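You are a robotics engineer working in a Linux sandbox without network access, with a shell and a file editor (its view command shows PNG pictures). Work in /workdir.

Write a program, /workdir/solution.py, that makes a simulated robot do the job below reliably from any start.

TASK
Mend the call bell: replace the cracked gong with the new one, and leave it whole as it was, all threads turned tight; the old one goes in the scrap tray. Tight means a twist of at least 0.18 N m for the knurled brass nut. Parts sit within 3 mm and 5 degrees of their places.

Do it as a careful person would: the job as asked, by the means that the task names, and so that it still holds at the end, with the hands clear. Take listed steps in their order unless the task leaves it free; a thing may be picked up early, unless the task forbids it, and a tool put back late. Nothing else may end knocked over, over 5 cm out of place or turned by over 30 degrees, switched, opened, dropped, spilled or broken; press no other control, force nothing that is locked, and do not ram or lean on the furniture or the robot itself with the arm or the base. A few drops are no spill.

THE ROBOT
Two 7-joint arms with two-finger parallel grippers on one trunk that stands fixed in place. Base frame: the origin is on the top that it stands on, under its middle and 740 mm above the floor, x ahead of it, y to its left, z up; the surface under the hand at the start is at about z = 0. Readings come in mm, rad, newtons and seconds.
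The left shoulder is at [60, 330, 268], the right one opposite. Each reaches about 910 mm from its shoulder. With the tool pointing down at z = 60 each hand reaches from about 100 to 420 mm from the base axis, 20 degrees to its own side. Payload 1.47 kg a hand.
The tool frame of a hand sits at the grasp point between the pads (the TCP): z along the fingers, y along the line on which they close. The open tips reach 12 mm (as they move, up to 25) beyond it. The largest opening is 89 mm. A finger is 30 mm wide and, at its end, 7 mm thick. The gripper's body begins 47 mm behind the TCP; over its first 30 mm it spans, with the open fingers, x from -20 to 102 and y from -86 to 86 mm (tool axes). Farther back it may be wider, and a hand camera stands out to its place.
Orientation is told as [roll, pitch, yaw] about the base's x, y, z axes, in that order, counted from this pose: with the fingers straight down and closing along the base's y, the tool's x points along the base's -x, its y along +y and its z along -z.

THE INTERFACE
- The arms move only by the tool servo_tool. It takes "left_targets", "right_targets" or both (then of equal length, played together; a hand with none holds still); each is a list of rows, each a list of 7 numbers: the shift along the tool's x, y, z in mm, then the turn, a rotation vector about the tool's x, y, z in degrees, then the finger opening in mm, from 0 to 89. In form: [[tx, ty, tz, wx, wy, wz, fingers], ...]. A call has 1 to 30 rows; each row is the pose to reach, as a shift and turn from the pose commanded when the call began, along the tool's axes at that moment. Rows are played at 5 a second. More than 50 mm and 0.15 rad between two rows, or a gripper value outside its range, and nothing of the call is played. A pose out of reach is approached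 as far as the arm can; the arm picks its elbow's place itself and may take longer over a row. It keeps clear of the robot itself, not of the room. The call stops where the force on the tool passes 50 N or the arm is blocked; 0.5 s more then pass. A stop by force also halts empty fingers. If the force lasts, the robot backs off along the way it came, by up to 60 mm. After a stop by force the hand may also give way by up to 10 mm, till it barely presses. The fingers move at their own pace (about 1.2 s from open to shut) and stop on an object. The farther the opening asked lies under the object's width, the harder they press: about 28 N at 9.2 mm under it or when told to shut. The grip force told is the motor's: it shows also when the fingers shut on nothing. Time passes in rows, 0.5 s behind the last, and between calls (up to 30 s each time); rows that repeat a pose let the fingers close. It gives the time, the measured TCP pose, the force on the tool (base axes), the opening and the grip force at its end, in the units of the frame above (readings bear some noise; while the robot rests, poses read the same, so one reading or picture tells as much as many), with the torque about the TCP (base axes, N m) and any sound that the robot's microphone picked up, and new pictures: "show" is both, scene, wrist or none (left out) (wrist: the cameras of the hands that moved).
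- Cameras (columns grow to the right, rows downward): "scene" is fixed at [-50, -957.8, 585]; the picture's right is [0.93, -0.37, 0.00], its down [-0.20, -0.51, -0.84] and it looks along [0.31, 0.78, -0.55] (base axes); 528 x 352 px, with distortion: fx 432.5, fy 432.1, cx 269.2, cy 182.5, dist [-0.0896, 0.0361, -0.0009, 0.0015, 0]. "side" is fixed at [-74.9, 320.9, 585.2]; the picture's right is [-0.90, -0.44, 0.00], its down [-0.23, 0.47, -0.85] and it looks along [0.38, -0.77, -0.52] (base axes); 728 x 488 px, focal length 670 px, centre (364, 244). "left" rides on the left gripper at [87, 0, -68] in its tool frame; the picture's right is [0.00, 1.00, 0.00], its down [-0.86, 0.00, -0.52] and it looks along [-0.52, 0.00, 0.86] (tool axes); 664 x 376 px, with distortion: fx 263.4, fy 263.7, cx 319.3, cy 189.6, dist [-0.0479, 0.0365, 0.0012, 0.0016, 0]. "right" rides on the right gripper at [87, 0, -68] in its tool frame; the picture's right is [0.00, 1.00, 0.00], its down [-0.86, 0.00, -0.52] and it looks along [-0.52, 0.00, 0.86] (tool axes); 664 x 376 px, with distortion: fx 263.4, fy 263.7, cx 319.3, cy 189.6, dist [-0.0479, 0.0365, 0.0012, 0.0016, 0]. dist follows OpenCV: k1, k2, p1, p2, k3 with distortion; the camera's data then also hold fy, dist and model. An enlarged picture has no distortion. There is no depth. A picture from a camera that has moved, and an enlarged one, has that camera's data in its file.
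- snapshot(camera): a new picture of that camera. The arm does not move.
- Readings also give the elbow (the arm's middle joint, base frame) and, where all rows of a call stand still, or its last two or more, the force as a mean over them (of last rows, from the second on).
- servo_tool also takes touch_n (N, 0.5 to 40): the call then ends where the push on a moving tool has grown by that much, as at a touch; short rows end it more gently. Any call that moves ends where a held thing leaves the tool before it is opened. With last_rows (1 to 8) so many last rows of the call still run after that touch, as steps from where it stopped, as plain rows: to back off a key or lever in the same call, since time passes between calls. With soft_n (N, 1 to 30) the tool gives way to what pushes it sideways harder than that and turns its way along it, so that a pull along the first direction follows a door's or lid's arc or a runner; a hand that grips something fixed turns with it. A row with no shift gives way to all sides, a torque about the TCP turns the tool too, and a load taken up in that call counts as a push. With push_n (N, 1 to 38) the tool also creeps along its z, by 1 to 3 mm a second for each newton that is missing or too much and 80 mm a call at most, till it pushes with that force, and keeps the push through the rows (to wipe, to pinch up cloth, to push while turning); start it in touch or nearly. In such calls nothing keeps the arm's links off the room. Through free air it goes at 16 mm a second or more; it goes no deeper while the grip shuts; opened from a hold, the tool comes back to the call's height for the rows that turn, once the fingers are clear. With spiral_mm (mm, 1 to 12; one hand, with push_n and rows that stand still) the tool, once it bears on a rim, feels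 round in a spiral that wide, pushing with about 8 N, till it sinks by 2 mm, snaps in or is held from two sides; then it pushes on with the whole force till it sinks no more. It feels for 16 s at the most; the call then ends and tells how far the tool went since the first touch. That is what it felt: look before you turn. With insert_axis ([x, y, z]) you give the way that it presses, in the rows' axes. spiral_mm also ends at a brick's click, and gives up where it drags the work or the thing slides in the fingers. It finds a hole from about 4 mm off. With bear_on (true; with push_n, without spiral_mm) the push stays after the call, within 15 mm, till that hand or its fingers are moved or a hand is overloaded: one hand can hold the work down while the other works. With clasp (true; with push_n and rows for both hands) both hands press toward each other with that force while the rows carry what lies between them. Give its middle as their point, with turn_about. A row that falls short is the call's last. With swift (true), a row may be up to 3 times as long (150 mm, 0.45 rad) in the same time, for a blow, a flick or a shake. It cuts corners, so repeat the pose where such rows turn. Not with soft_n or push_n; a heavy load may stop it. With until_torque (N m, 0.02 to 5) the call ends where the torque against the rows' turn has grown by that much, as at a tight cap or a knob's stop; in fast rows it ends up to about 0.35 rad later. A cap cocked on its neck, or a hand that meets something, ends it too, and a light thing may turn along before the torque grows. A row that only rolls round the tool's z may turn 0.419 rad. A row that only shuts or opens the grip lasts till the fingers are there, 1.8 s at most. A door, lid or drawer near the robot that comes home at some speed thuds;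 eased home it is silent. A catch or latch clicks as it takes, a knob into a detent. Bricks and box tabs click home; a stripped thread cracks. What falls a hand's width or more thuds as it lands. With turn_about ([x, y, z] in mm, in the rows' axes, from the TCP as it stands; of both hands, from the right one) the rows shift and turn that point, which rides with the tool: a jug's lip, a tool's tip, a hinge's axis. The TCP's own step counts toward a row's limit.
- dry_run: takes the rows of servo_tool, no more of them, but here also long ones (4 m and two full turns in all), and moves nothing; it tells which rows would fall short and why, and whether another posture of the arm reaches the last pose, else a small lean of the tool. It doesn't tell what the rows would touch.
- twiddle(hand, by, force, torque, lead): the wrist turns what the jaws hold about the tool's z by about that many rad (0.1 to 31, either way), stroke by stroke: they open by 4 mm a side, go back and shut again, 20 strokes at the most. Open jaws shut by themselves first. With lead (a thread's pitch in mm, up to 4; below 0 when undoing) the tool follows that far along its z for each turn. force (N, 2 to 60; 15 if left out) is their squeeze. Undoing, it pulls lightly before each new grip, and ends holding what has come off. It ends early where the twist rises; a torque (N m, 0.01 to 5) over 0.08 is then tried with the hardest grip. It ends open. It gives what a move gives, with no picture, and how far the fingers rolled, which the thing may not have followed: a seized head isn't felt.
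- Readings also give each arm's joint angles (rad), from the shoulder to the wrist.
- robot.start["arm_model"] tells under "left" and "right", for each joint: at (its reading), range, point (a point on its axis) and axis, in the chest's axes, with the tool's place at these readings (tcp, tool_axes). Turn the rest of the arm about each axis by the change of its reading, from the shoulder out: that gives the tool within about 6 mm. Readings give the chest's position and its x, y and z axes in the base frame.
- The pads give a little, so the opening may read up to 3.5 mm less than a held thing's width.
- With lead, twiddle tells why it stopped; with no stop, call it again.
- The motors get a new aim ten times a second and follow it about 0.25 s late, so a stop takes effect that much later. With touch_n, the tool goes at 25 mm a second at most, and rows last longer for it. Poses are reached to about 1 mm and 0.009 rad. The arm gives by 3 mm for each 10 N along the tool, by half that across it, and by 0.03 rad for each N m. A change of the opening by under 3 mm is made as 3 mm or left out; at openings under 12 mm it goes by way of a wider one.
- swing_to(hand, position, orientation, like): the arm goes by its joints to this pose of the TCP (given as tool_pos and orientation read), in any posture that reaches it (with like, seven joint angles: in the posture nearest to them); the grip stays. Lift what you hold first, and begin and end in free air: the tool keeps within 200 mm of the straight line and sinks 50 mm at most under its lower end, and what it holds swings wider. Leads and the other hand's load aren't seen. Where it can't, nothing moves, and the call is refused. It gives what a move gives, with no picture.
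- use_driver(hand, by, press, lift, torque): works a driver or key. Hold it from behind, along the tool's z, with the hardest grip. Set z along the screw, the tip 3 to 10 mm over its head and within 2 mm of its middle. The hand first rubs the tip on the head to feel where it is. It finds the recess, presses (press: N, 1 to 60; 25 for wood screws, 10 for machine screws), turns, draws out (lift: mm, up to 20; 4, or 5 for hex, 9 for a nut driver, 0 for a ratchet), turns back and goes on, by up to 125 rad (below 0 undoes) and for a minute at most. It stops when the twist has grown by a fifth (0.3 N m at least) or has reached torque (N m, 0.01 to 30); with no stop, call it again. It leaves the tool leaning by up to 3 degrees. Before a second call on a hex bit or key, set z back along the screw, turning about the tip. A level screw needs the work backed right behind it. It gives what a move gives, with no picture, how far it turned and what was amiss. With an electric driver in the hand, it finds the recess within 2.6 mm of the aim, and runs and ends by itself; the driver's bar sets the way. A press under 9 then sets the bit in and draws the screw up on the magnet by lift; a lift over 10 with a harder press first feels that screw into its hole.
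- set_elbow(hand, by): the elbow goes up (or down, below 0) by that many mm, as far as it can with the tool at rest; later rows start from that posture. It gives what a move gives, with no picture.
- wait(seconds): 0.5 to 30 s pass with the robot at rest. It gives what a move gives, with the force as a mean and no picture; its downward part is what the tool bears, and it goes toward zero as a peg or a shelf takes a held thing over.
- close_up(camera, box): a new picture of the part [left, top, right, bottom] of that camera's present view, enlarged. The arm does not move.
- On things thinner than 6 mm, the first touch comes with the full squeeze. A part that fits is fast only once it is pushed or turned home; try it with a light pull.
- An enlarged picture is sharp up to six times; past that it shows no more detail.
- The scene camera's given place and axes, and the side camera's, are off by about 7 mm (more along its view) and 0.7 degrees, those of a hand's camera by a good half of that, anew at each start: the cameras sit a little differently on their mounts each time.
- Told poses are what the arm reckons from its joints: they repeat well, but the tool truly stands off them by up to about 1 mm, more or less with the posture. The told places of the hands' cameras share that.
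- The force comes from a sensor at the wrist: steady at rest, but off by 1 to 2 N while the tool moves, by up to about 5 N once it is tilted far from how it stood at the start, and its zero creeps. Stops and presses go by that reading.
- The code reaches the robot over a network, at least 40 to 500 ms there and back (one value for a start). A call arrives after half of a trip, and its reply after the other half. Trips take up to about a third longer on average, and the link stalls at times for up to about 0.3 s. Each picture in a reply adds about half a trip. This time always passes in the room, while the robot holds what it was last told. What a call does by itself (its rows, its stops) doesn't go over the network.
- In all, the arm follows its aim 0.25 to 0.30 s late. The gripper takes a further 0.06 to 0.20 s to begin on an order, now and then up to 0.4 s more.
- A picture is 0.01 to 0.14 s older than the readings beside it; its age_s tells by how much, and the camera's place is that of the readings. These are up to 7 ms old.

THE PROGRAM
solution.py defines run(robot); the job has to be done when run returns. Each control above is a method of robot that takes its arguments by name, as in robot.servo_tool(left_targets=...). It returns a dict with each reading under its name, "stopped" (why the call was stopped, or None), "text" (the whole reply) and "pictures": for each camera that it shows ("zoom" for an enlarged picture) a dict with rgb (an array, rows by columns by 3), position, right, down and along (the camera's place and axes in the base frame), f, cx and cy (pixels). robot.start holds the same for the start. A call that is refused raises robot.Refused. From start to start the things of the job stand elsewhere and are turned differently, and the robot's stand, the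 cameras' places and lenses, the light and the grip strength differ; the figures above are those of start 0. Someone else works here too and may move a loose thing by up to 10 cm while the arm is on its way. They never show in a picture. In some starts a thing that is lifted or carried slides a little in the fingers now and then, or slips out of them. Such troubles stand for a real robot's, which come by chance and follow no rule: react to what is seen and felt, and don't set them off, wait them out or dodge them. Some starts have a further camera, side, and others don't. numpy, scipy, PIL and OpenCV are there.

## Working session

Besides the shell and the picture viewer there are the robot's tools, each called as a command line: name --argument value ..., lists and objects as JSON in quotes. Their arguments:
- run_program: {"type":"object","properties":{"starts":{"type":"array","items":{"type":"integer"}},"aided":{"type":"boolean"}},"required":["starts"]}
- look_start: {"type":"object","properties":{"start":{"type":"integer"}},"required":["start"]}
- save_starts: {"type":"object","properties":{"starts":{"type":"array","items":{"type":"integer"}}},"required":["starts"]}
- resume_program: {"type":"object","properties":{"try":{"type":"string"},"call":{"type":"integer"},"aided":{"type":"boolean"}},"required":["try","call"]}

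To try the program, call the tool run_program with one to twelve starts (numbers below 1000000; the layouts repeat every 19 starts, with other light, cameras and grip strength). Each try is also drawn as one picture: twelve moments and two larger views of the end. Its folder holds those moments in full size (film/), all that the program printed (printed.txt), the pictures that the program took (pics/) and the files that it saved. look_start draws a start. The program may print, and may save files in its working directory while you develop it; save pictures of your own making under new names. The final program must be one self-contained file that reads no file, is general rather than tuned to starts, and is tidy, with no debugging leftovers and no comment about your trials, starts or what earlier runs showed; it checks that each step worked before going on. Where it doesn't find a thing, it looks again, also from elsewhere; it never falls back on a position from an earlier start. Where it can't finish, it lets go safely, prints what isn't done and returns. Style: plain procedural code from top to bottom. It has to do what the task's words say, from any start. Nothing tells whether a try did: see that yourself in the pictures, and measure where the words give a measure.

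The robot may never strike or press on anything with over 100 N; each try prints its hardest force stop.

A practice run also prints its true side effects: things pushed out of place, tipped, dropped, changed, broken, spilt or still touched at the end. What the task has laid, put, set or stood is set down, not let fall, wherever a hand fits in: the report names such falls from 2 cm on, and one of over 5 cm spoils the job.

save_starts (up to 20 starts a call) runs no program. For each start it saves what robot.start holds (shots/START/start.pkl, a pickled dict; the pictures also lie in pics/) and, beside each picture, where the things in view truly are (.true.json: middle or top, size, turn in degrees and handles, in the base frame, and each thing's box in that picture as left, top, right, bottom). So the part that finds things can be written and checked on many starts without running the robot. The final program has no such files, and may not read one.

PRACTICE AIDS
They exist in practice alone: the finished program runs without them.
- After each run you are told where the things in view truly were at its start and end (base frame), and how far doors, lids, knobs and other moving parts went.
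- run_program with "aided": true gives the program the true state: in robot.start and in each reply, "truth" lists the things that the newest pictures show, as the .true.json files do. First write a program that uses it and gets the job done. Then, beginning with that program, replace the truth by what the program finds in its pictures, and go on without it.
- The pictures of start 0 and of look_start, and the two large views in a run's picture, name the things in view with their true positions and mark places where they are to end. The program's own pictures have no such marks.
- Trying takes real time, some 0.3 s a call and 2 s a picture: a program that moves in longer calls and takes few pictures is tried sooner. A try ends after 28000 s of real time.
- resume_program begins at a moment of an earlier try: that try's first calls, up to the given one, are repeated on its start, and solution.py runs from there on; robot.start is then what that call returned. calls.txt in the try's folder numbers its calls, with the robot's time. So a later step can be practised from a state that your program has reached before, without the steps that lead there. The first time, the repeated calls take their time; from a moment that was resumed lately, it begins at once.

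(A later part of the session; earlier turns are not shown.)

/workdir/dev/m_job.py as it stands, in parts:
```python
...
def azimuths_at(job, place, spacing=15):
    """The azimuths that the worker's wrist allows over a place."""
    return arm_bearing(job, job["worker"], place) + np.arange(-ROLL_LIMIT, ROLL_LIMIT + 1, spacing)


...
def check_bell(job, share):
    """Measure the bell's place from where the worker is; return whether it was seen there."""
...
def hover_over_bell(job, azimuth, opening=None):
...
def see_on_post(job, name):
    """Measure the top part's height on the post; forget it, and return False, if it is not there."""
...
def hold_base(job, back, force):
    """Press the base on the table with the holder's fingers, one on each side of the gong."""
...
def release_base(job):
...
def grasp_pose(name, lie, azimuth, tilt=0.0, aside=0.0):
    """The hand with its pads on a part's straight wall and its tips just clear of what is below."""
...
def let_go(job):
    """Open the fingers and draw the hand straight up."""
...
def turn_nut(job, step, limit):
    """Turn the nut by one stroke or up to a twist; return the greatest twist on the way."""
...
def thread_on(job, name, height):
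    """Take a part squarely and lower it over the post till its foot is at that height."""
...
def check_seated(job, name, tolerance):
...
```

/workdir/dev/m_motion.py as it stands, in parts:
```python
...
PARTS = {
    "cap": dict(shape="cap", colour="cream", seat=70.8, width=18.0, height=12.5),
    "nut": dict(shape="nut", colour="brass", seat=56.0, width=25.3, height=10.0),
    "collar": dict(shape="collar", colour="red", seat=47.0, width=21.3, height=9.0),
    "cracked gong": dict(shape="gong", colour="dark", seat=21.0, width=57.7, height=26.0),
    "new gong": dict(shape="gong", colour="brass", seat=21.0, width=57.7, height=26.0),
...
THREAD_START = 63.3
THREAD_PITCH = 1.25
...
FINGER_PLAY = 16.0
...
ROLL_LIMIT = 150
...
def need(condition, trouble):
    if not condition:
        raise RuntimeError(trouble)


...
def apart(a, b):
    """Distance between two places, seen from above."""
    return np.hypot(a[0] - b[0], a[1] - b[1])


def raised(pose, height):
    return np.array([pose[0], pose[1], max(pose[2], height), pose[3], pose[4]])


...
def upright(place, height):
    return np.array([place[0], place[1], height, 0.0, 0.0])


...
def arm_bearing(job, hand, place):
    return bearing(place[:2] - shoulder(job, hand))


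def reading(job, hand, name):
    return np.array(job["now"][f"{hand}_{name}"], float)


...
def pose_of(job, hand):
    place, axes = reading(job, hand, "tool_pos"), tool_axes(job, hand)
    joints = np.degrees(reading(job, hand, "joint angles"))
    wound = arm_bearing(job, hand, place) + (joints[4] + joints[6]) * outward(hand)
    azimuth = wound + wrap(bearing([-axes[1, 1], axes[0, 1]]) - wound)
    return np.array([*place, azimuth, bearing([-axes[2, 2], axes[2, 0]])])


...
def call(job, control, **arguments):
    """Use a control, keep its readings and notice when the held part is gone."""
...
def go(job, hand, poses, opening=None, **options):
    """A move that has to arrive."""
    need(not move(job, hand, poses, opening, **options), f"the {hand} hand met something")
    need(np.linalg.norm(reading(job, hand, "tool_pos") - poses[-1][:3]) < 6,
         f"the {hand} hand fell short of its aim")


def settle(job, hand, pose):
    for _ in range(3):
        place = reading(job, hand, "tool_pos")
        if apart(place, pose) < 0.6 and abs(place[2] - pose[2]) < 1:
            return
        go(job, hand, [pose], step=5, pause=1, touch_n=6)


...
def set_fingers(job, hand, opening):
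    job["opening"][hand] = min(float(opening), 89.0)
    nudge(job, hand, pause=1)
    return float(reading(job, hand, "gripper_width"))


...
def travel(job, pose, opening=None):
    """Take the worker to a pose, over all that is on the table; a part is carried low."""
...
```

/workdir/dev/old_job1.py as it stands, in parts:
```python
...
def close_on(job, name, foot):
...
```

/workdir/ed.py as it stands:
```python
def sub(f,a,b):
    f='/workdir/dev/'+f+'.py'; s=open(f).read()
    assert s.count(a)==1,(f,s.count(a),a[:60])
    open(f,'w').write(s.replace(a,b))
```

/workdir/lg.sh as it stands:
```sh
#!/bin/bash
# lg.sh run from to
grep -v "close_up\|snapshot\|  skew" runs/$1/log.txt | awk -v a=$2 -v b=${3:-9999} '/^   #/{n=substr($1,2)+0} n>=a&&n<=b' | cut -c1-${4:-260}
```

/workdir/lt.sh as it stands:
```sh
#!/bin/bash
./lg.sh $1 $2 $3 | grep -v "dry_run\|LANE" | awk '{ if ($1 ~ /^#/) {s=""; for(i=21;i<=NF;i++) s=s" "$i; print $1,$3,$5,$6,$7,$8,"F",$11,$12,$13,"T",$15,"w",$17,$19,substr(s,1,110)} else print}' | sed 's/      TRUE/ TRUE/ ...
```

```bash
cd /workdir; python3 - <<'E'
from ed import sub
sub('m_job','''def grip_on_post(job, name, azimuth):
    """Close the fingers on a part on the post; return the wrist's force and twist before that."""
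    hand, part = job["worker"], PARTS[name]
    job["opening"][hand] = part["width"] + FINGER_PLAY
    pose = grasp_pose(name, upright(job["bell"], job["post"][name]), azimuth)
    go(job, hand, [raised(pose, pose_of(job, hand)[2])], pause=2)
    go(job, hand, [pose], step=5, pause=2, touch_n=5)
    need(check_bell(job, 0.3) and apart(job["bell"], pose) < 3, "the bell has moved")
    settle(job, hand, np.array([*job["bell"], *pose[2:]]))
    idle = reading(job, hand, "force"), reading(job, hand, "ft_torque")[2]
    need(abs(set_fingers(job, hand, 0) - part["width"]) < 2, f"the fingers did not close on the {name}")
    return idle
''','''def reach_on_post(job, name, azimuth):
    """Bring the open fingers round a part on the post."""
    hand = job["worker"]
    pose = grasp_pose(name, upright(job["bell"], job["post"][name]), azimuth)
    go(job, hand, [raised(pose, pose_of(job, hand)[2])], PARTS[name]["width"] + FINGER_PLAY, pause=2)
    go(job, hand, [pose], step=5, pause=2, touch_n=5)
    need(check_bell(job, 0.3) and apart(job["bell"], pose) < FINGER_PLAY / 2, "the bell has moved")
    settle(job, hand, np.array([*job["bell"], *pose[2:]]))


def grip_on_post(job, name, azimuth):
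    """Close the fingers on a part on the post; return the wrist's force and twist before that."""
    hand = job["worker"]
    reach_on_post(job, name, azimuth)
    idle = reading(job, hand, "force"), reading(job, hand, "ft_torque")[2]
    close_on(job, name)
    return idle
''')
sub('m_job','''    need(abs(set_fingers(job, hand, 0) - part["width"]) < 2.5, f"the fingers did not close on the {name}")
''','''    close_on(job, name)
''')
sub('m_job','''def note_held(job, name, lie):''','''def close_on(job, name):
    width = set_fingers(job, job["worker"], 0)
    need(abs(width - PARTS[name]["width"]) < 2.5, f"the fingers did not close on the {name}")


def note_held(job, name, lie):''')
sub('m_job','''    hold_base(job, 20, 14)
    hover_over_bell(job, job["azimuth"], opening)
    need(any(turn_nut(job, -6, 0.6) < 0.1 for _ in range(5)), "the nut does not come loose")
    release_base(job)
    hover_over_bell(job, job["azimuth"], opening)
    grip_on_post(job, "nut", job["azimuth"])
''','''    if job["post"]["nut"] < THREAD_START - 2:
        hold_base(job, 20, 14)
        hover_over_bell(job, job["azimuth"], opening)
        need(any(turn_nut(job, -4, 0.6) < 0.1 for _ in range(6)), "the nut does not come loose")
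        release_base(job)
        hover_over_bell(job, job["azimuth"], opening)
    reach_on_post(job, "nut", job["azimuth"])
''')
sub('m_job','''def check_seated(job, name, tolerance):
    let_go(job)
    angle = arm_bearing(job, job["worker"], job["bell"])
    azimuth = np.clip(pose_of(job, job["worker"])[3], angle - ROLL_LIMIT, angle + ROLL_LIMIT)
    hover_over_bell(job, azimuth, PARTS[name]["width"] + FINGER_PLAY)
    need(see_on_post(job, name) and abs(job["post"][name] - PARTS[name]["seat"]) < tolerance,
         f"the {name} is not on its seat")
    job["post"][name] = PARTS[name]["seat"]


def fit_loose(job, name):
    thread_on(job, name, PARTS[name]["seat"])
    check_seated(job, name, 3.5)


def screw_nut(job):
    hand = job["worker"]
    thread_on(job, "nut", THREAD_START)
    left = (THREAD_START - PARTS["nut"]["seat"] + 1) / THREAD_PITCH * 2 * np.pi
    while left > 0.5:
        reply = call(job, "twiddle", hand=hand, by=min(left, 31), force=25, lead=THREAD_PITCH, torque=0.08)
        left = 0 if reply["stopped"] else left - max(float(reply["fingers rolled"]), 1)
    check_seated(job, "nut", 1.5)
''','''def seated(job, name, tolerance):
    """Let go of a part on the post; return whether it is then seen on its seat."""
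    let_go(job)
    hover_over_bell(job, azimuth_over_bell(job), PARTS[name]["width"] + FINGER_PLAY)
    need(see_on_post(job, name), f"the {name} is not on the post")
    if abs(job["post"][name] - PARTS[name]["seat"]) > tolerance:
        return False
    job["post"][name] = PARTS[name]["seat"]
    return True


def fit_loose(job, name):
    thread_on(job, name, PARTS[name]["seat"])
    need(seated(job, name, 3.5), f"the {name} is not on its seat")


def screw_nut(job):
    hand = job["worker"]
    thread_on(job, "nut", THREAD_START)
    set_fingers(job, hand, PARTS["nut"]["width"] + FINGER_PLAY)
    for _ in range(2):
        reach_on_post(job, "nut", azimuth_over_bell(job))
        left = (job["post"]["nut"] - PARTS["nut"]["seat"] + 1) / THREAD_PITCH * 2 * np.pi
        while left > 0.5:
            reply = call(job, "twiddle", hand=hand, by=min(left, 31), force=25, lead=THREAD_PITCH, torque=0.08)
            left = 0 if reply["stopped"] else left - max(float(reply["fingers rolled"]), 1)
        if seated(job, "nut", 1.5):
            return
    need(False, "the nut does not run down the thread")
''')
sub('m_job','''    angle = arm_bearing(job, hand, job["bell"])
    azimuth = np.clip(pose_of(job, hand)[3], angle - ROLL_LIMIT, angle + ROLL_LIMIT)
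    travel(job, placing''','''    azimuth = azimuth_over_bell(job)
    travel(job, placing''')
sub('m_job','''def held_square(job):''','''def azimuth_over_bell(job):
    """The azimuth nearest to the worker's present one that its wrist allows over the bell."""
    allowed = azimuths_at(job, job["bell"])
    return np.clip(pose_of(job, job["worker"])[3], allowed[0], allowed[-1])


def held_square(job):''')
sub('m_job','''    check_seated(job, "cap", 3)
''','''    need(seated(job, "cap", 3), "the cap is not on the plunger")
''')
sub('m_job','''    need(job["snapped"], "the cap does not snap home")
    check_seated(job, "cap", 1.5)''','''    need(seated(job, "cap", 1.5) and job["snapped"], "the cap does not snap home")''')
E
./lt.sh 031_start57 42 54; awk '/^STEP 11/,0' runs/031_start57/log.txt | grep -v "close_up\|dry_run" | tail -24 | cut -c1-150;  for r in runs/031*; do echo -n "${r:5} "; grep LANDED $r/log.txt | sed 's/LANDED //; s/  */ /g; s/new //' | tr '\n' ' '; echo; done
```

```text
#42 r 269.8 -280.8 130.3 -119.0 F -0.2 0.4 0.2 T 0.0 w 33.8 0 
BELL [ 270.36 -280.54] 0.74 -0.2
#44 r 271.1 -280.6 130.4 -119.0 F -0.1 0.2 0.3 T 0.0 w 33.8 0 
#45 r 270.3 -280.5 98.7 -119.0 F -0.1 0.3 0.2 T 0.01 w 33.8 0 
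BELL [ 270.28 -280.51] 0.65 -0.26
#47 r 270.3 -280.3 98.9 -119.0 F -0.8 0.7 1.0 T -0.02 w 17.5 29 
#48 r 270.2 -280.4 98.9 -119.0 F 2.5 1.2 -5.0 T -0.02 w 17.5 28 
#49 r 269.4 -281.1 99.1 -119.0 F 3.7 -0.2 -9.3 T -0.01 w 17.5 28 
 TRUE collar [269, -281, 52] y-91 t0; nut [269, -281, 61] y-91 t0; cap [269, -281, 77] y-90 t0; cracked gong [269, -281, 34] y-91 t0; base [269, -281, 40] y-91 t0
#50 r 268.4 -281.4 99.5 -119.0 F 3.1 0.5 -10.9 T -0.02 w 17.5 28 
 TRUE collar [268, -282, 52] y-92 t1; nut [268, -282, 62] y-92 t1; cap [268, -281, 78] y-90 t0; cracked gong [269, -282, 35] y-92 t1; base [269, -282, 40] y-92 t1
#51 r 271.1 -280.0 107.2 -118.9 F 0.0 0.3 1.3 T 0.0 w 17.5 28  heard: pop
 TRUE collar [271, -281, 51] y-90 t0; nut [271, -281, 61] y-90 t0; cap [271, -280, 86] y-89 t1; cracked gong [271, -281, 34] y-90 t0; base [271, -281, 40] y-90 t0
HELD {'name': 'cap', 'middle': array([ 0.8857615 ,  0.        , 21.84917116]), 'square': np.True_, 'tilt': 0.0}
#52 r 270.3 -280.2 111.2 -119.0 F -0.1 0.5 0.3 T 0.0 w 17.5 28 
 TRUE cap [270, -280, 90] y-89 t1
CHOSE 18.3 [ 372.1 -361.9   28.1 -155.9    0. ] 25.0
#54 r 372.2 -361.8 66.5 -155.9 F 0.0 0.1 0.3 T 0.0 w 17.5 28 
 TRUE cap [372, -362, 45] y-126 t1
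   #306 se r t952 271.1 -281.3 129.8 -95.8 0.1 F -0.2 0.9 -0.1 Tz -0.01 w 33.4 g 0 | 
BELL [ 271.52 -281.18] 0.83 -0.22
POST cap [ 0.23 -0.02  1.26] 0.92 -0.11
   #309 se r t956 271.0 -281.3 129.7 -95.8 0.3 F -0.3 1.0 -0.3 Tz 0.0 w 0.0 g 23 | 
   #310 se r t958 272.0 -280.9 115.2 -95.9 -0.4 F -0.4 0.8 0.3 Tz 0.0 w 0.0 g 23 | 
   #311 se r t961 271.6 -280.8 109.6 -95.9 -0.4 F -0.4 0.8 0.7 Tz 0.0 w 0.0 g 22 | stopped in row 10 (right hand): touch
   #312 se r t963 271.8 -280.8 109.6 -95.9 -0.4 F -0.9 0.3 2.5 Tz 0.0 w 0.0 g 22 | 
   #313 se r t965 272.0 -280.8 109.4 -95.8 -0.3 F -4.3 -0.4 8.1 Tz 0.0 w 0.0 g 21 | 
      TRUE cap [271, -281, 78] y-126 t1
   #314 se r t967 272.1 -280.8 109.4 -95.8 -0.3 F -5.6 -0.7 10.8 Tz 0.0 w 0.0 g 22 | 
      TRUE cap [272, -281, 78] y-126 t1
   #315 se r t969 272.0 -280.8 109.3 -95.8 -0.3 F -4.9 -0.6 14.3 Tz -0.01 w 0.0 g 22 | 
   #316 se r t971 272.1 -280.7 109.2 -95.8 -0.3 F -6.0 -0.9 16.9 Tz 0.0 w 0.0 g 22 | 
   #317 se r t973 272.0 -280.7 109.2 -95.8 -0.4 F -4.5 -0.9 18.0 Tz 0.0 w 0.0 g 22 | 
   #318 se r t974 272.2 -281.0 107.9 -95.8 -0.3 F -6.1 -1.5 21.3 Tz -0.01 w 0.0 g 22 | heard: snap
      TRUE cap [271, -281, 77] y-126 t1
   #319 se r t976 268.8 -282.1 119.0 -95.9 -0.4 F -0.1 0.7 -0.1 Tz 0.0 w 0.0 g 23 | 
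      TRUE cap [271, -281, 77] y-126 t0
   #320 se r t978 268.8 -282.0 129.8 -95.9 -0.4 F 0.0 0.8 0.0 Tz 0.0 w 0.0 g 22 | 
   #321 se r t980 271.9 -280.8 129.8 -95.9 -0.2 F -0.1 0.7 -0.3 Tz 0.0 w 33.8 g 0 | 
BELL [ 271.75 -281.36] 0.82 -0.2
POST cap [-0.07  0.01  0.  ] 0.92 -0.08
   #324 se r t987 289.5 -277.0 340.2 12.9 -0.3 F -0.1 0.9 -0.1 Tz -0.01 w 33.8 g 0 | 
The bell is mended and the cracked gong is in the scrap tray.
031_start57 gong [ 0.24 -0.42 0.1 ] collar [0.24 0.14 0.2 ] nut [-0.07 -0.31 0.4 ] cap [0.35 0.09 0.2 ] 
031_start63 gong [ 0.2 0.18 23. ] gong [-0.1 -0.22 22.9 ] gong [-0.7 0.18 22.4 ] gong [ 0.1 -0.62 22.4 ] gong [ 1. 0.18 23.4 ] gong [-0.4 -0.02 0.3 ] collar [ 0.32 -0.41 0.3 ] nut [-0.09 0.6 2.5 ] nut [-0.59 -0.2 0.1 ] cap [0.41 0.07 6.2 ] cap [ 0.31 -0.13 -0. ] 
031_start66 gong [ 0.46 0.36 -0.2 ] collar [-0.41 -0.3 -0.1 ] nut [-0.34 0.32 0.1 ] cap [-0.44 0.43 -0.3 ] 
031_start67 gong [ 0.32 -0.33 0.1 ] collar [-0.17 -0.27 7.8 ] collar [ 0.13 -0.47 3.7 ] collar [ 0.03 -0.07 3.8 ] collar [ 0.53 -0.57 -0.4 ] nut [-0.93 -0.32 1. ] 
031_start71 gong [-0.38 0.71 0. ] collar [-0.22 -0.14 2.2 ] collar [ 0.28 -0.54 2.5 ] collar [-0.02 0.16 2.3 ] collar [ 0.08 -0.44 2.1 ] collar [0.68 0.16 2.2 ] collar [-0.42 -0.24 2.2 ] collar [-0.02 -0.74 1.9 ] collar [0.18 0.46 3.7 ] collar [-0.62 -0.34 2. ] collar [0.88 0.16 1.9 ] collar [-0.22 0.86 3.7 ] collar [ 0.48 -0.54 2. ] nut [ 0.39 -0.25 -0.1 ] cap [ 0.03 -0.18 0.1 ] 
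031_start72 gong [-0.05 0.13 0. ] collar [0.29 0.02 0.2 ] nut [-0.72 0.53 0.4 ] cap [-0.13 -0.04 -0.1 ] 
```

```bash
cd /workdir && cat build.sh && wc -l dev/m_*.py dev/log.py && cat dev/m_motion.py
```

```text
#!/bin/bash
# build.sh [run step]  -> dev solution ; build.sh final -> clean one
cd /workdir
SRC="dev/m_motion.py dev/m_vision.py dev/m_job.py"; [ -f dev/sol.py ] && SRC=dev/sol.py
if [ "$1" = final ]; then cat $SRC | grep -v '# DEV' > solution.py; else
cat $SRC dev/log.py > solution.py
[ -n "$3" ] && cat $3 >> solution.py
if [ -n "$1" ]; then echo "RESUME = ('$1', $2)" >> solution.py; else echo "RESUME = None" >> solution.py; fi; fi
python3 -m py_compile solution.py
  838 dev/m_job.py
  304 dev/m_motion.py
  259 dev/m_vision.py
   63 dev/log.py
 1464 total
"""Mend the call bell: exchange its cracked gong for the new one.

The arm on the bell's side (the worker) handles the parts. The other arm (the holder) presses
the base on the table while the cap is pulled and while the nut is loosened or tightened.

Lengths are in mm and angles in degrees. A pose is (x, y, z, azimuth, tilt): the azimuth is the
side on which the hand's camera stands, counted on as the wrist winds, and the tilt swings the
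fingers from straight down toward that side. A part's pose is that of the middle of its
underside (its foot), with the azimuth and tilt of a hand that would stand square over it.
"""
import heapq

import cv2
import numpy as np
from scipy import ndimage
from scipy.optimize import least_squares
from scipy.spatial import cKDTree
from scipy.spatial.transform import Rotation

# Outlines of the round parts, as (radius, height over the foot).
SHAPES = {
    "base": [(47.8, 6.0), (47.8, 9.0)],
    "gong": [(28.8, 0.0), (28.8, 8.4), (28.4, 12.0), (27.3, 15.5), (25.6, 18.7), (23.2, 21.5),
             (20.4, 23.6), (17.2, 25.1), (12.0, 26.0)],
    "collar": [(10.7, 0.0), (10.7, 9.0)],
    "nut": [(12.7, 0.0), (12.7, 10.0)],
    "cap": [(9.05, 0.0), (9.05, 10.3), (7.5, 12.5)],
    "gong bore": [(4.2, 26.0)],
    "collar bore": [(4.2, 9.0)],
    "nut bore": [(4.2, 10.0)],
    "cap bore": [(2.1, 0.0)],
    "post": [(38.0, 11.0), (26.0, 16.0), (14.0, 19.0), (7.0, 28.0), (7.0, 36.0), (7.0, 44.0),
             (4.0, 52.0), (4.0, 59.0), (4.0, 66.0), (2.0, 73.0), (2.0, 79.0)],
}
# seat: height of the foot in the whole bell; width: what the fingers read when they hold it.
PARTS = {
    "cap": dict(shape="cap", colour="cream", seat=70.8, width=18.0, height=12.5),
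    "nut": dict(shape="nut", colour="brass", seat=56.0, width=25.3, height=10.0),
    "collar": dict(shape="collar", colour="red", seat=47.0, width=21.3, height=9.0),
    "cracked gong": dict(shape="gong", colour="dark", seat=21.0, width=57.7, height=26.0),
    "new gong": dict(shape="gong", colour="brass", seat=21.0, width=57.7, height=26.0),
}
REVERSIBLE = ("collar", "nut")
PLUNGER_TOP = 79.0
THREAD_START = 63.3
THREAD_PITCH = 1.25
TRAY_FLOOR, TRAY_RIM = 4.0, 30.0
FINGER_PLAY = 16.0
TRAVEL_Z = 130.0
CARRY_Z = 66.0
ROLL_LIMIT = 150
HOLD_TILT, HOLD_OPENING = 67.0, 66.0
TWIST_AIM, TWIST_FIRM, TWIST_LEAST = 0.275, 0.235, 0.185

UP = np.array([0.0, 0.0, 1.0])
NORMALS = np.array([(np.cos(a), np.sin(a)) for a in np.radians(np.arange(0, 360, 5))])


# ---------------------------------------------------------------- geometry and readings

def need(condition, trouble):
    if not condition:
        raise RuntimeError(trouble)


def wrap(degrees):
    return (degrees + 180.0) % 360.0 - 180.0


def heading(degrees):
    return np.array([np.cos(np.radians(degrees)), np.sin(np.radians(degrees))])


def bearing(vector):
    return np.degrees(np.arctan2(vector[1], vector[0]))


def apart(a, b):
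    """Distance between two places, seen from above."""
    return np.hypot(a[0] - b[0], a[1] - b[1])


def raised(pose, height):
    return np.array([pose[0], pose[1], max(pose[2], height), pose[3], pose[4]])


def attitude(azimuth, tilt):
    """The tool's axes, as columns."""
    out = np.append(heading(azimuth), 0.0)
    cos, sin = heading(tilt)
    x, z = out * cos + UP * sin, out * sin - UP * cos
    return np.column_stack([x, np.cross(z, x), z])


def solid(shape, pose, spacing=8.0):
    """Points on the rings of a round part."""
    ring = heading(np.arange(0, 360, spacing)).T
    points = np.vstack([np.column_stack([radius * ring, np.full(len(ring), -height)])
                        for radius, height in SHAPES[shape]])
    return pose[:3] + points @ attitude(*pose[3:]).T


def on_axis(pose, height):
    """The point on a part's axis at that height over its foot."""
    return pose[:3] - height * attitude(*pose[3:])[:, 2]


def upright(place, height):
    return np.array([place[0], place[1], height, 0.0, 0.0])


def tip_length(opening):
    """How far the finger tips reach beyond the TCP."""
    return np.interp(opening, [0, 18, 24, 40, 56, 62, 75, 89],
                     [24.8, 25.7, 25.7, 24.9, 22.5, 21.0, 17.8, 12.8])


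def outward(hand):
    return 1 if hand == "left" else -1


def shoulder(job, hand):
    return np.array(job["arms"][hand]["point"][0][:2], float)


def arm_bearing(job, hand, place):
    return bearing(place[:2] - shoulder(job, hand))


def reading(job, hand, name):
    return np.array(job["now"][f"{hand}_{name}"], float)


def tool_axes(job, hand):
    turn = Rotation.from_euler("xyz", reading(job, hand, "orientation"))
    return turn.as_matrix() @ np.diag([-1.0, 1.0, -1.0])


def pose_of(job, hand):
    place, axes = reading(job, hand, "tool_pos"), tool_axes(job, hand)
    joints = np.degrees(reading(job, hand, "joint angles"))
    wound = arm_bearing(job, hand, place) + (joints[4] + joints[6]) * outward(hand)
    azimuth = wound + wrap(bearing([-axes[1, 1], axes[0, 1]]) - wound)
    return np.array([*place, azimuth, bearing([-axes[2, 2], axes[2, 0]])])


# ---------------------------------------------------------------- moving the arms

def call(job, control, **arguments):
    """Use a control, keep its readings and notice when the held part is gone."""
    reply = getattr(job["robot"], control)(**arguments)
    job["now"].update(reply)
    job["snapped"] |= "snap" in reply["text"]
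    held = job["held"]
    if held and (f"({job['worker']} hand): the held thing left" in (reply["stopped"] or "")
                 or reading(job, job["worker"], "gripper_width") < 3):
        job["held"] = None
        job["last seen"][held["name"]] = reading(job, job["worker"], "tool_pos")
        need(False, f"the {held['name']} slipped out of the fingers")
    return reply


def route(job, hand, poses, step=40.0, turn=7.0):
    """Closely spaced poses that lead through the given ones, in arcs round the shoulder."""
    centre = shoulder(job, hand)
    knots = [np.array([apart(pose, centre), arm_bearing(job, hand, pose), *pose[2:]])
             for pose in [pose_of(job, hand), *poses]]
    way = []
    for a, b in zip(knots, knots[1:]):
        d = b - a
        length = np.linalg.norm([d[0], np.radians(d[1]) * max(a[0], b[0]), d[2]])
        count = int(max(length / step, np.hypot(d[3], d[4]) / turn)) + 1
        way += [np.array([*(centre + radius * heading(angle)), *rest])
                for radius, angle, *rest in np.linspace(a, b, count + 1)[1:]]
    return way


def rows_for(job, hand, way):
    place, axes = reading(job, hand, "tool_pos"), tool_axes(job, hand)
    rows, turn = [], np.zeros(3)
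    for pose in way:
        short = Rotation.from_matrix(axes.T @ attitude(*pose[3:])).as_rotvec(degrees=True)
        past_half = np.linalg.norm(short - turn) > 180
        turn = short * (1 - 360 / np.linalg.norm(short)) if past_half else short
        rows.append([float(v) for v in (*((pose[:3] - place) @ axes), *turn, job["opening"][hand])])
    return {hand + "_targets": rows}


def in_reach(job, hand, poses):
    way = route(job, hand, poses, step=150.0, turn=30.0)
    return "every row is in reach" in job["robot"].dry_run(**rows_for(job, hand, way))["text"]


def move(job, hand, poses, opening=None, step=40.0, pause=0, **options):
    """Go through the poses; return why the move was stopped, if it was."""
    if opening is not None:
        job["opening"][hand] = opening
    way = route(job, hand, poses, step)
    way += way[-1:] * pause
    for first in range(0, len(way), 30):
        reply = call(job, "servo_tool", **rows_for(job, hand, way[first:first + 30]), **options)
        if reply["stopped"]:
            return reply["stopped"]
    return None


def go(job, hand, poses, opening=None, **options):
    """A move that has to arrive."""
    need(not move(job, hand, poses, opening, **options), f"the {hand} hand met something")
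    need(np.linalg.norm(reading(job, hand, "tool_pos") - poses[-1][:3]) < 6,
         f"the {hand} hand fell short of its aim")


def settle(job, hand, pose):
    for _ in range(3):
        place = reading(job, hand, "tool_pos")
        if apart(place, pose) < 0.6 and abs(place[2] - pose[2]) < 1:
            return
        go(job, hand, [pose], step=5, pause=1, touch_n=6)


def nudge(job, hand, shift=(0, 0, 0), roll=0.0, rows=1, pause=2, **options):
    """Shift (base axes) and roll the commanded pose; return why that was stopped, if it was."""
    last = np.array([*(shift @ tool_axes(job, hand)), 0, 0, roll])
    shares = [(row + 1) / rows for row in range(rows)] + [1.0] * pause
    targets = [[*(share * last).tolist(), float(job["opening"][hand])] for share in shares]
    return call(job, "servo_tool", **{hand + "_targets": targets}, **options)["stopped"]


def feel_to(job, hand, height, step, force):
    """Go straight up or down to that height; return whether a touch ended the move."""
    rise = height - reading(job, hand, "tool_pos")[2]
    rows = min(int(abs(rise) / step) + 1, 29)
    return bool(nudge(job, hand, rise * UP, rows=rows, pause=1, touch_n=force))


def set_fingers(job, hand, opening):
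    job["opening"][hand] = min(float(opening), 89.0)
    nudge(job, hand, pause=1)
    return float(reading(job, hand, "gripper_width"))


def tool_at(job, hand, joints):
    """The TCP and the tool's axes at these joint angles."""
    model = job["arms"][hand]
    turn, shift = np.eye(3), np.array(job["now"]["chest position"], float)
    for at, point, axis, angle in zip(model["at"], model["point"], model["axis"], joints):
        link = Rotation.from_rotvec(np.multiply(axis, angle - at)).as_matrix()
        shift = shift + turn @ (point - link @ point)
        turn = turn @ link
    return shift + turn @ model["tcp"], turn @ np.transpose(model["tool_axes"])


def posture_for(job, hand, pose, like):
    """Joint angles near the given ones that reach the pose."""
    axes = attitude(*pose[3:])

    def misfit(joints):
        place, found = tool_at(job, hand, joints)
        twist = Rotation.from_matrix(axes.T @ found).as_rotvec()
        return np.concatenate([place - pose[:3], 300 * twist,
                               (joints - like) * [0.3, 0.3, 3, 0.3, 1, 0.3, 1]])

    low, high = np.transpose(job["arms"][hand]["range"])
    return least_squares(misfit, like, bounds=(low + 0.05, high - 0.05)).x


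def swing(job, hand, joints):
    place, axes = tool_at(job, hand, joints)
    angles = Rotation.from_matrix(axes @ np.diag([-1.0, 1.0, -1.0])).as_euler("xyz")
    reply = call(job, "swing_to", hand=hand, position=place.tolist(), orientation=angles.tolist(),
                 like=[float(angle) for angle in joints])
    need(not reply["stopped"], f"the {hand} arm met something")


def rest_pose(job, hand, angle):
    return np.array([*(shoulder(job, hand) + 235 * heading(angle)), 340, angle, 0])


def make_room(job, place):
    """Turn the resting holder outward till the worker can get to that place."""
    hand = job["holder"]
    if job["way back"] or apart(pose_of(job, hand), place) > 215:
        return
    angle = arm_bearing(job, hand, pose_of(job, hand))
    while apart(rest_pose(job, hand, angle), place) < 220:
        angle += 5 * outward(hand)
    go(job, hand, [rest_pose(job, hand, angle)])


def high_way(job, pose):
    return [raised(pose_of(job, job["worker"]), TRAVEL_Z), raised(pose, TRAVEL_Z), np.array(pose)]


def travel(job, pose, opening=None):
    """Take the worker to a pose, over all that is on the table; a part is carried low."""
    hand = job["worker"]
    make_room(job, pose)
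    here, way = pose_of(job, hand), high_way(job, pose)
    if job["held"] and max(abs(here[4]), abs(pose[4])) < 10:
        berth = PARTS[job["held"]["name"]]["width"] / 2 + 25
        way = [raised(point, max(PLUNGER_TOP + 38 - max(apart(point, job["bell"]) - berth, 0), CARRY_Z))
               for point in [here, *route(job, hand, [pose], step=25.0, turn=6.5)]] + way[-1:]
    go(job, hand, way, opening, pause=2)
```

```bash
cd /workdir && cat dev/m_vision.py
```

```text
# ---------------------------------------------------------------- reading pictures

def remounted(view, mount):
    """The view with its camera shifted and turned by a correction of its mount."""
    return {**view, "place": view["place"] + view["axes"] @ mount[:3],
            "axes": view["axes"] @ Rotation.from_rotvec(mount[3:], degrees=True).as_matrix()}


def view_of(picture, mount):
    """A picture without distortion, in logarithmic tones, with its camera."""
    image = picture["rgb"]
    focal, middle = picture["f"], np.array([picture["cx"], picture["cy"]])
    if picture.get("dist") is not None:
        lens = np.array([[focal, 0, middle[0]], [0, picture["fy"], middle[1]], [0, 0, 1]])
        plain = lens.copy()
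        plain[1, 1] = focal
        maps = cv2.initUndistortRectifyMap(lens, np.array(picture["dist"], float), None, plain,
                                           image.shape[1::-1], cv2.CV_32FC1)
        image = cv2.remap(image, *maps, cv2.INTER_LINEAR, borderMode=cv2.BORDER_REPLICATE)
    axes = np.column_stack([picture["right"], picture["down"], picture["along"]])
    view = {"tone": np.log(cv2.GaussianBlur(image.astype(np.float32), (0, 0), 1.0) + 12),
            "focal": focal, "middle": middle, "place": np.array(picture["position"]), "axes": axes}
    return remounted(view, mount)


def project(view, points):
    local = (points - view["place"]) @ view["axes"]
    return view["middle"] + view["focal"] * local[..., :2] / np.maximum(local[..., 2:], 1.0)


def scale_at(view, point):
    """Pixels to the mm."""
    return view["focal"] / max((point[:3] - view["place"]) @ view["axes"][:, 2], 1.0)


def ray_through(view, pixel):
    ray = view["axes"] @ np.append((pixel - view["middle"]) / view["focal"], 1.0)
    return ray / np.linalg.norm(ray)


def shifted(view, point, pixels, normal):
    """Where a point gets to within a plane when its image shifts by so many pixels."""
    ray = ray_through(view, project(view, point) + pixels)
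    return view["place"] + ray * ((point - view["place"]) @ normal) / (ray @ normal)


def sample(image, pixels, outside=0.0):
    return cv2.remap(image.astype(np.float32, copy=False), pixels.astype(np.float32), None,
                     cv2.INTER_LINEAR, borderValue=(outside,) * 3)


def outline(view, shape, pose):
    """The points of a part that form its outline, one for each of NORMALS."""
    points = solid(shape, pose, 3.0)
    return points[np.argmax(project(view, points) @ NORMALS.T, axis=0)]


def contrast(view, pixels):
    half = 0.75 * NORMALS[:, None]
    change = sample(view["tone"], pixels + half, np.nan) - sample(view["tone"], pixels - half, np.nan)
    return np.nan_to_num(np.linalg.norm(change, axis=2))


def edge_votes(view, shape, pose, reach):
    """Shifts of an outline by up to reach mm, and how well it lies on edges (0 to 1) at each."""
    span = reach * scale_at(view, pose)
    steps = np.linspace(-span, span, min(2 * int(span / 1.5) + 3, 81))
    shifts = np.stack(np.meshgrid(steps, steps), axis=2).reshape(-1, 2)
    strength = contrast(view, project(view, outline(view, shape, pose))[:, None] + shifts)
    return shifts, np.sqrt(np.minimum(4 * strength, 1)).mean(axis=0)


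def trace(view, shape, pose, reach, normal=UP, slack=0.03):
    """Fit a part's outline to the picture, moving its foot within a plane.

    share is how much of the outline was found, swell how much wider it is than it should be.
    """
    pose, scale = np.array(pose, float), scale_at(view, pose)
    shifts, votes = edge_votes(view, shape, pose, reach)
    pose[:3] = shifted(view, pose[:3], shifts[np.argmax(votes)], normal)
    terms, swell = np.column_stack([NORMALS, np.ones(len(NORMALS))]), 0.0
    for window in (0.8 + slack * SHAPES[shape][0][0], 0.8, 0.6):
        offsets = swell + np.linspace(-1, 1, 41) * max(window * scale, 2.5)
        points = outline(view, shape, pose) - pose[:3]
        pixels = project(view, pose[:3] + points)
        strength = contrast(view, pixels[:, None] + offsets[:, None] * NORMALS[:, None])
        peak = strength.max(axis=1)
        crest = np.maximum(strength - 0.7 * peak[:, None], 0) + 1e-9
        gaps = crest @ offsets / crest.sum(axis=1)
        seen = (peak > 0.05) & (peak > 1.2 * strength[:, [0, -1]].max(axis=1))
        if seen.sum() < 12:
            return {"pose": pose, "share": 0.0, "swell": 0.0}
        fit = least_squares(lambda x: np.append((terms @ x - gaps)[seen], x[2]), np.zeros(3),
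                            loss="soft_l1", f_scale=max(0.1 * scale, 0.3))
        pose[:3], swell = shifted(view, pose[:3], fit.x[:2], normal), fit.x[2]
    seen &= np.abs(terms @ fit.x - gaps) < max(0.5 * scale, 1.0)
    return {"pose": pose, "share": seen.mean(), "swell": swell / scale, "points": points[seen],
            "normals": NORMALS[seen], "edges": (pixels + gaps[:, None] * NORMALS)[seen]}


def colours(view):
    """Masks of the bare table and of the parts' colours, judged against the table's grey."""
    tone = view["tone"]
    smooth = cv2.GaussianBlur(tone, (0, 0), 1.2)
    slope = np.sqrt(sum(np.sum(part ** 2, axis=2) for part in np.gradient(smooth, axis=(0, 1))))
    regions, _ = ndimage.label(ndimage.binary_erosion(slope < 0.04))
    lit = tone[..., 1] > np.percentile(tone[..., 1], 35)
    warmth = tone[..., 0] - tone[..., 2]
    tint = tone - np.median(tone[lit & (warmth <= np.percentile(warmth[lit], 70))], axis=0)
    red, green, blue = np.moveaxis(tint, 2, 0)
    table = np.zeros(red.shape, bool)
    for label in np.flatnonzero(np.bincount(regions.ravel())[1:] > 0.005 * red.size) + 1:
        region = regions == label
        if abs(np.median((red - blue)[region])) < 0.08 and np.median(green[region]) > -0.5:
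            table |= region
    table = ndimage.binary_dilation(table, iterations=3)
    around = cv2.morphologyEx(green, cv2.MORPH_CLOSE, np.ones((151, 151), np.uint8))
    crimson = (red - green > 0.35) & (red - green > 2 * (green - blue))
    brass = (green - blue > 0.35) & (red - green > 0.05) & (red - green < 0.7 * (green - blue))
    glare = (tone[..., 0] > np.log(255)) & ~table & ~crimson
    return {"table": table, "red": crimson, "brass": brass | glare,
            "dark": (green < around - 0.3) & ~crimson & ~brass & ~table,
            "cream": (red - blue > 0.08) & (green - blue < 0.35) & (green > -0.4) & ~crimson & ~table}


def ground(centre, span, cell, height):
    """A square grid of points on a level."""
    steps = np.arange(-span, span + cell / 2, cell)
    x, y = np.meshgrid(centre[0] + steps, centre[1] + steps)
    return np.stack([x, y, np.full(x.shape, height)], axis=2)


def spot(views, shape, colour, centre, span, heights=(7.0,), crowded=0.0):
    """Patches of a part's colour and size, as (score, point), the best first.

    crowded is what is left of the score when no bare table lies round the patch.
    """
    radius = SHAPES[shape][0][0]
    points = np.array([ground(centre, span, radius / 8, height) for height in heights])
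    distance = np.linalg.norm(ground([0, 0], 16, 1.0, 0.0), axis=2) / 8
    disc, ring = distance <= 0.9, np.abs(distance - 1.25 - 5 / radius) <= 0.15
    score = np.zeros(points.shape[:3])
    for view in views:
        masks = colours(view)
        for level, pixels in zip(score, project(view, points)):
            inside, beyond, bare = (
                cv2.filter2D(sample(masks[mask], pixels), -1, kernel / kernel.sum()).clip(0, 1)
                for mask, kernel in ((colour, disc), (colour, ring), ("table", ring)))
            level += np.maximum(inside - beyond, 0) * np.maximum(np.sqrt(bare), crowded)
    peaks = (score == ndimage.maximum_filter(score, 17)) & (score > 0.2)
    return sorted(zip(score[peaks], points[peaks]), key=lambda peak: -peak[0])


def spot_bell(views, centre, span):
    """The dark disc with brass over its middle on which the views agree best, or None."""
    found = []
    for source, view in enumerate(views):
        masks = colours(view)
        to_brass = ndimage.distance_transform_edt(~(masks["brass"] | masks["red"]))
        for score, point in spot([view], "base", "dark", centre, span)[:6]:
            nut = np.append(point[:2], 58.0)
            gap = sample(to_brass, project(view, nut)[None, None], 1e3)[0, 0] / scale_at(view, nut)
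            found.append((score * (1.0 if gap < 15 else 0.3), point[:2], source))
    votes = [0.01 * own + sum(max([score ** 2 for score, other, source in found
                                   if source == index and apart(other, place) < 45], default=0)
                              for index in range(len(views)))
             for own, place, _ in found]
    return found[np.argmax(votes)][1] if max(votes, default=0) > 0.15 else None


def spot_tray(view, centre, span):
    """The corners of the red tray's rim, or None."""
    points, mask = ground(centre, span, 1.5, 0.0), colours(view)["red"]
    red = np.all([sample(mask, project(view, points + z * UP)) > 0.5 for z in (0, TRAY_RIM)], axis=0)
    blobs, count = ndimage.label(ndimage.binary_opening(red, iterations=2))
    for label in range(1, count + 1):
        box = cv2.minAreaRect(points[blobs == label][:, :2].astype(np.float32))
        filled = np.sum(blobs == label) * 1.5 ** 2 / max(box[1][0] * box[1][1], 1.0)
        if min(box[1]) > 100 and max(box[1]) < 155 and filled > 0.6:
            return cv2.boxPoints(box).astype(float)
    return None


def calibrate(views, bell):
    """The error of the hand camera's mount and the bell's place, from views all round it."""
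    spread = np.array([3, 3, 4, 0.3, 0.3, 0.3])
    centres = [project(view, trace(view, "base", upright(bell, 0), 18, slack=0.06)["pose"][:3])
               for view in views]

    def centre_misfit(x):
        foot = np.append(x[6:], 0)
        return np.concatenate([x[:6] / spread] + [
            2 * (project(remounted(view, x[:6]), foot) - centre) / scale_at(view, foot)
            for view, centre in zip(views, centres)])

    def edge_misfit(x, traces):
        misfits = [x[:6] / spread]
        for view, height, seen in traces:
            foot = np.append(x[6:], height)
            gaps = project(remounted(view, x[:6]), foot + seen["points"]) - seen["edges"]
            misfits.append(1.25 * np.sum(gaps * seen["normals"], axis=1) / scale_at(view, foot))
        return np.concatenate(misfits)

    fit = least_squares(centre_misfit, np.append(np.zeros(6), bell))
    for _ in range(3):
        mount, bell = fit.x[:6], fit.x[6:]
        traces = [(view, height, trace(remounted(view, mount), shape, upright(bell, height), 1.5))
                  for view in views for shape, height in (("base", 0.0), ("cap", 71.0))]
        traces = [entry for entry in traces if entry[2]["share"] > 0.4]
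        need(len(traces) >= len(views), "the bell's outline is unclear")
        fit = least_squares(edge_misfit, fit.x, args=(traces,))
    print("CALIB", round(np.std(fit.fun[6:]) / 1.25, 2), np.round([e[2]["share"] for e in traces], 2))  # DEV
    need(np.std(fit.fun[6:]) < 0.9, "the views of the bell disagree")
    return fit.x[:6], fit.x[6:]


def match_lie(views, name, middle, lie, reach):
    """How well the views show a part with that (azimuth, tilt), and where its middle is then."""
    part = PARTS[name]
    score, across, origins = 0.0, [], []
    for view in views:
        axis = -attitude(*lie)[:, 2]
        facing = axis @ (view["place"] - middle) / np.linalg.norm(view["place"] - middle)
        pose = np.array([*(middle - axis * part["height"] / 2), *lie])
        if name in REVERSIBLE and facing < 0:
            pose = np.array([*on_axis(pose, part["height"]), lie[0], lie[1] + 180])
        shifts, votes = edge_votes(view, part["shape"], pose, reach)
        if facing < -0.3 or (facing > 0.3 and name != "cap"):
            votes = votes + 0.4 * (edge_votes(view, part["shape"] + " bore", pose, reach)[1] - 0.6)
        ray = ray_through(view, project(view, middle) + shifts[np.argmax(votes)])
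        score += votes.max() / len(views)
        across.append(np.eye(3) - np.outer(ray, ray))
        origins.append(across[-1] @ view["place"])
    return score, np.linalg.lstsq(np.vstack(across), np.concatenate(origins), rcond=None)[0], lie


def fit_lie(views, name, middle):
    """The pose of a part that may lie any way up near that point, or None if it is not there."""
    part = PARTS[name]
    lies = [(azimuth, tilt) for tilt in range(0, 91 if name in REVERSIBLE else 181, 15)
            for azimuth in np.linspace(0, 360, int(24 * heading(tilt)[1]) + 1, endpoint=False)]
    for reach, change in ((8, 7.0), (3, 3.5), (2, 2.0), (2, 0.0)):
        score, middle, lie = max((match_lie(views, name, middle, lie, reach) for lie in lies),
                                 key=lambda match: match[0])
        downs = [attitude(*lie) @ [np.radians(change) * a, np.radians(change) * b, 1]
                 for a in (-1, 0, 1) for b in (-1, 0, 1)]
        lies = [(bearing(down), bearing([-down[2], np.hypot(*down[:2])])) for down in downs]
    pose = np.array([*(middle + attitude(*lie)[:, 2] * part["height"] / 2), *lie])
    traces = [trace(view, part["shape"], pose, 2) for view in views]
    print("LIE", name, round(score, 2), pose.round(1), np.round([(t["share"], t["swell"]) for t in traces], 2).tolist())  # DEV
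    clear = sum(seen["share"] > 0.6 and abs(seen["swell"]) < 0.6 for seen in traces)
    if clear < 2 or score < (0.7 if name == "cap" else 0.9):
        return None
    if abs(wrap(4 * pose[4])) < 4 * 7:
        pose[4] = 90 * round(pose[4] / 90)
        pose[:3] += middle - on_axis(pose, part["height"] / 2)
    return pose
```

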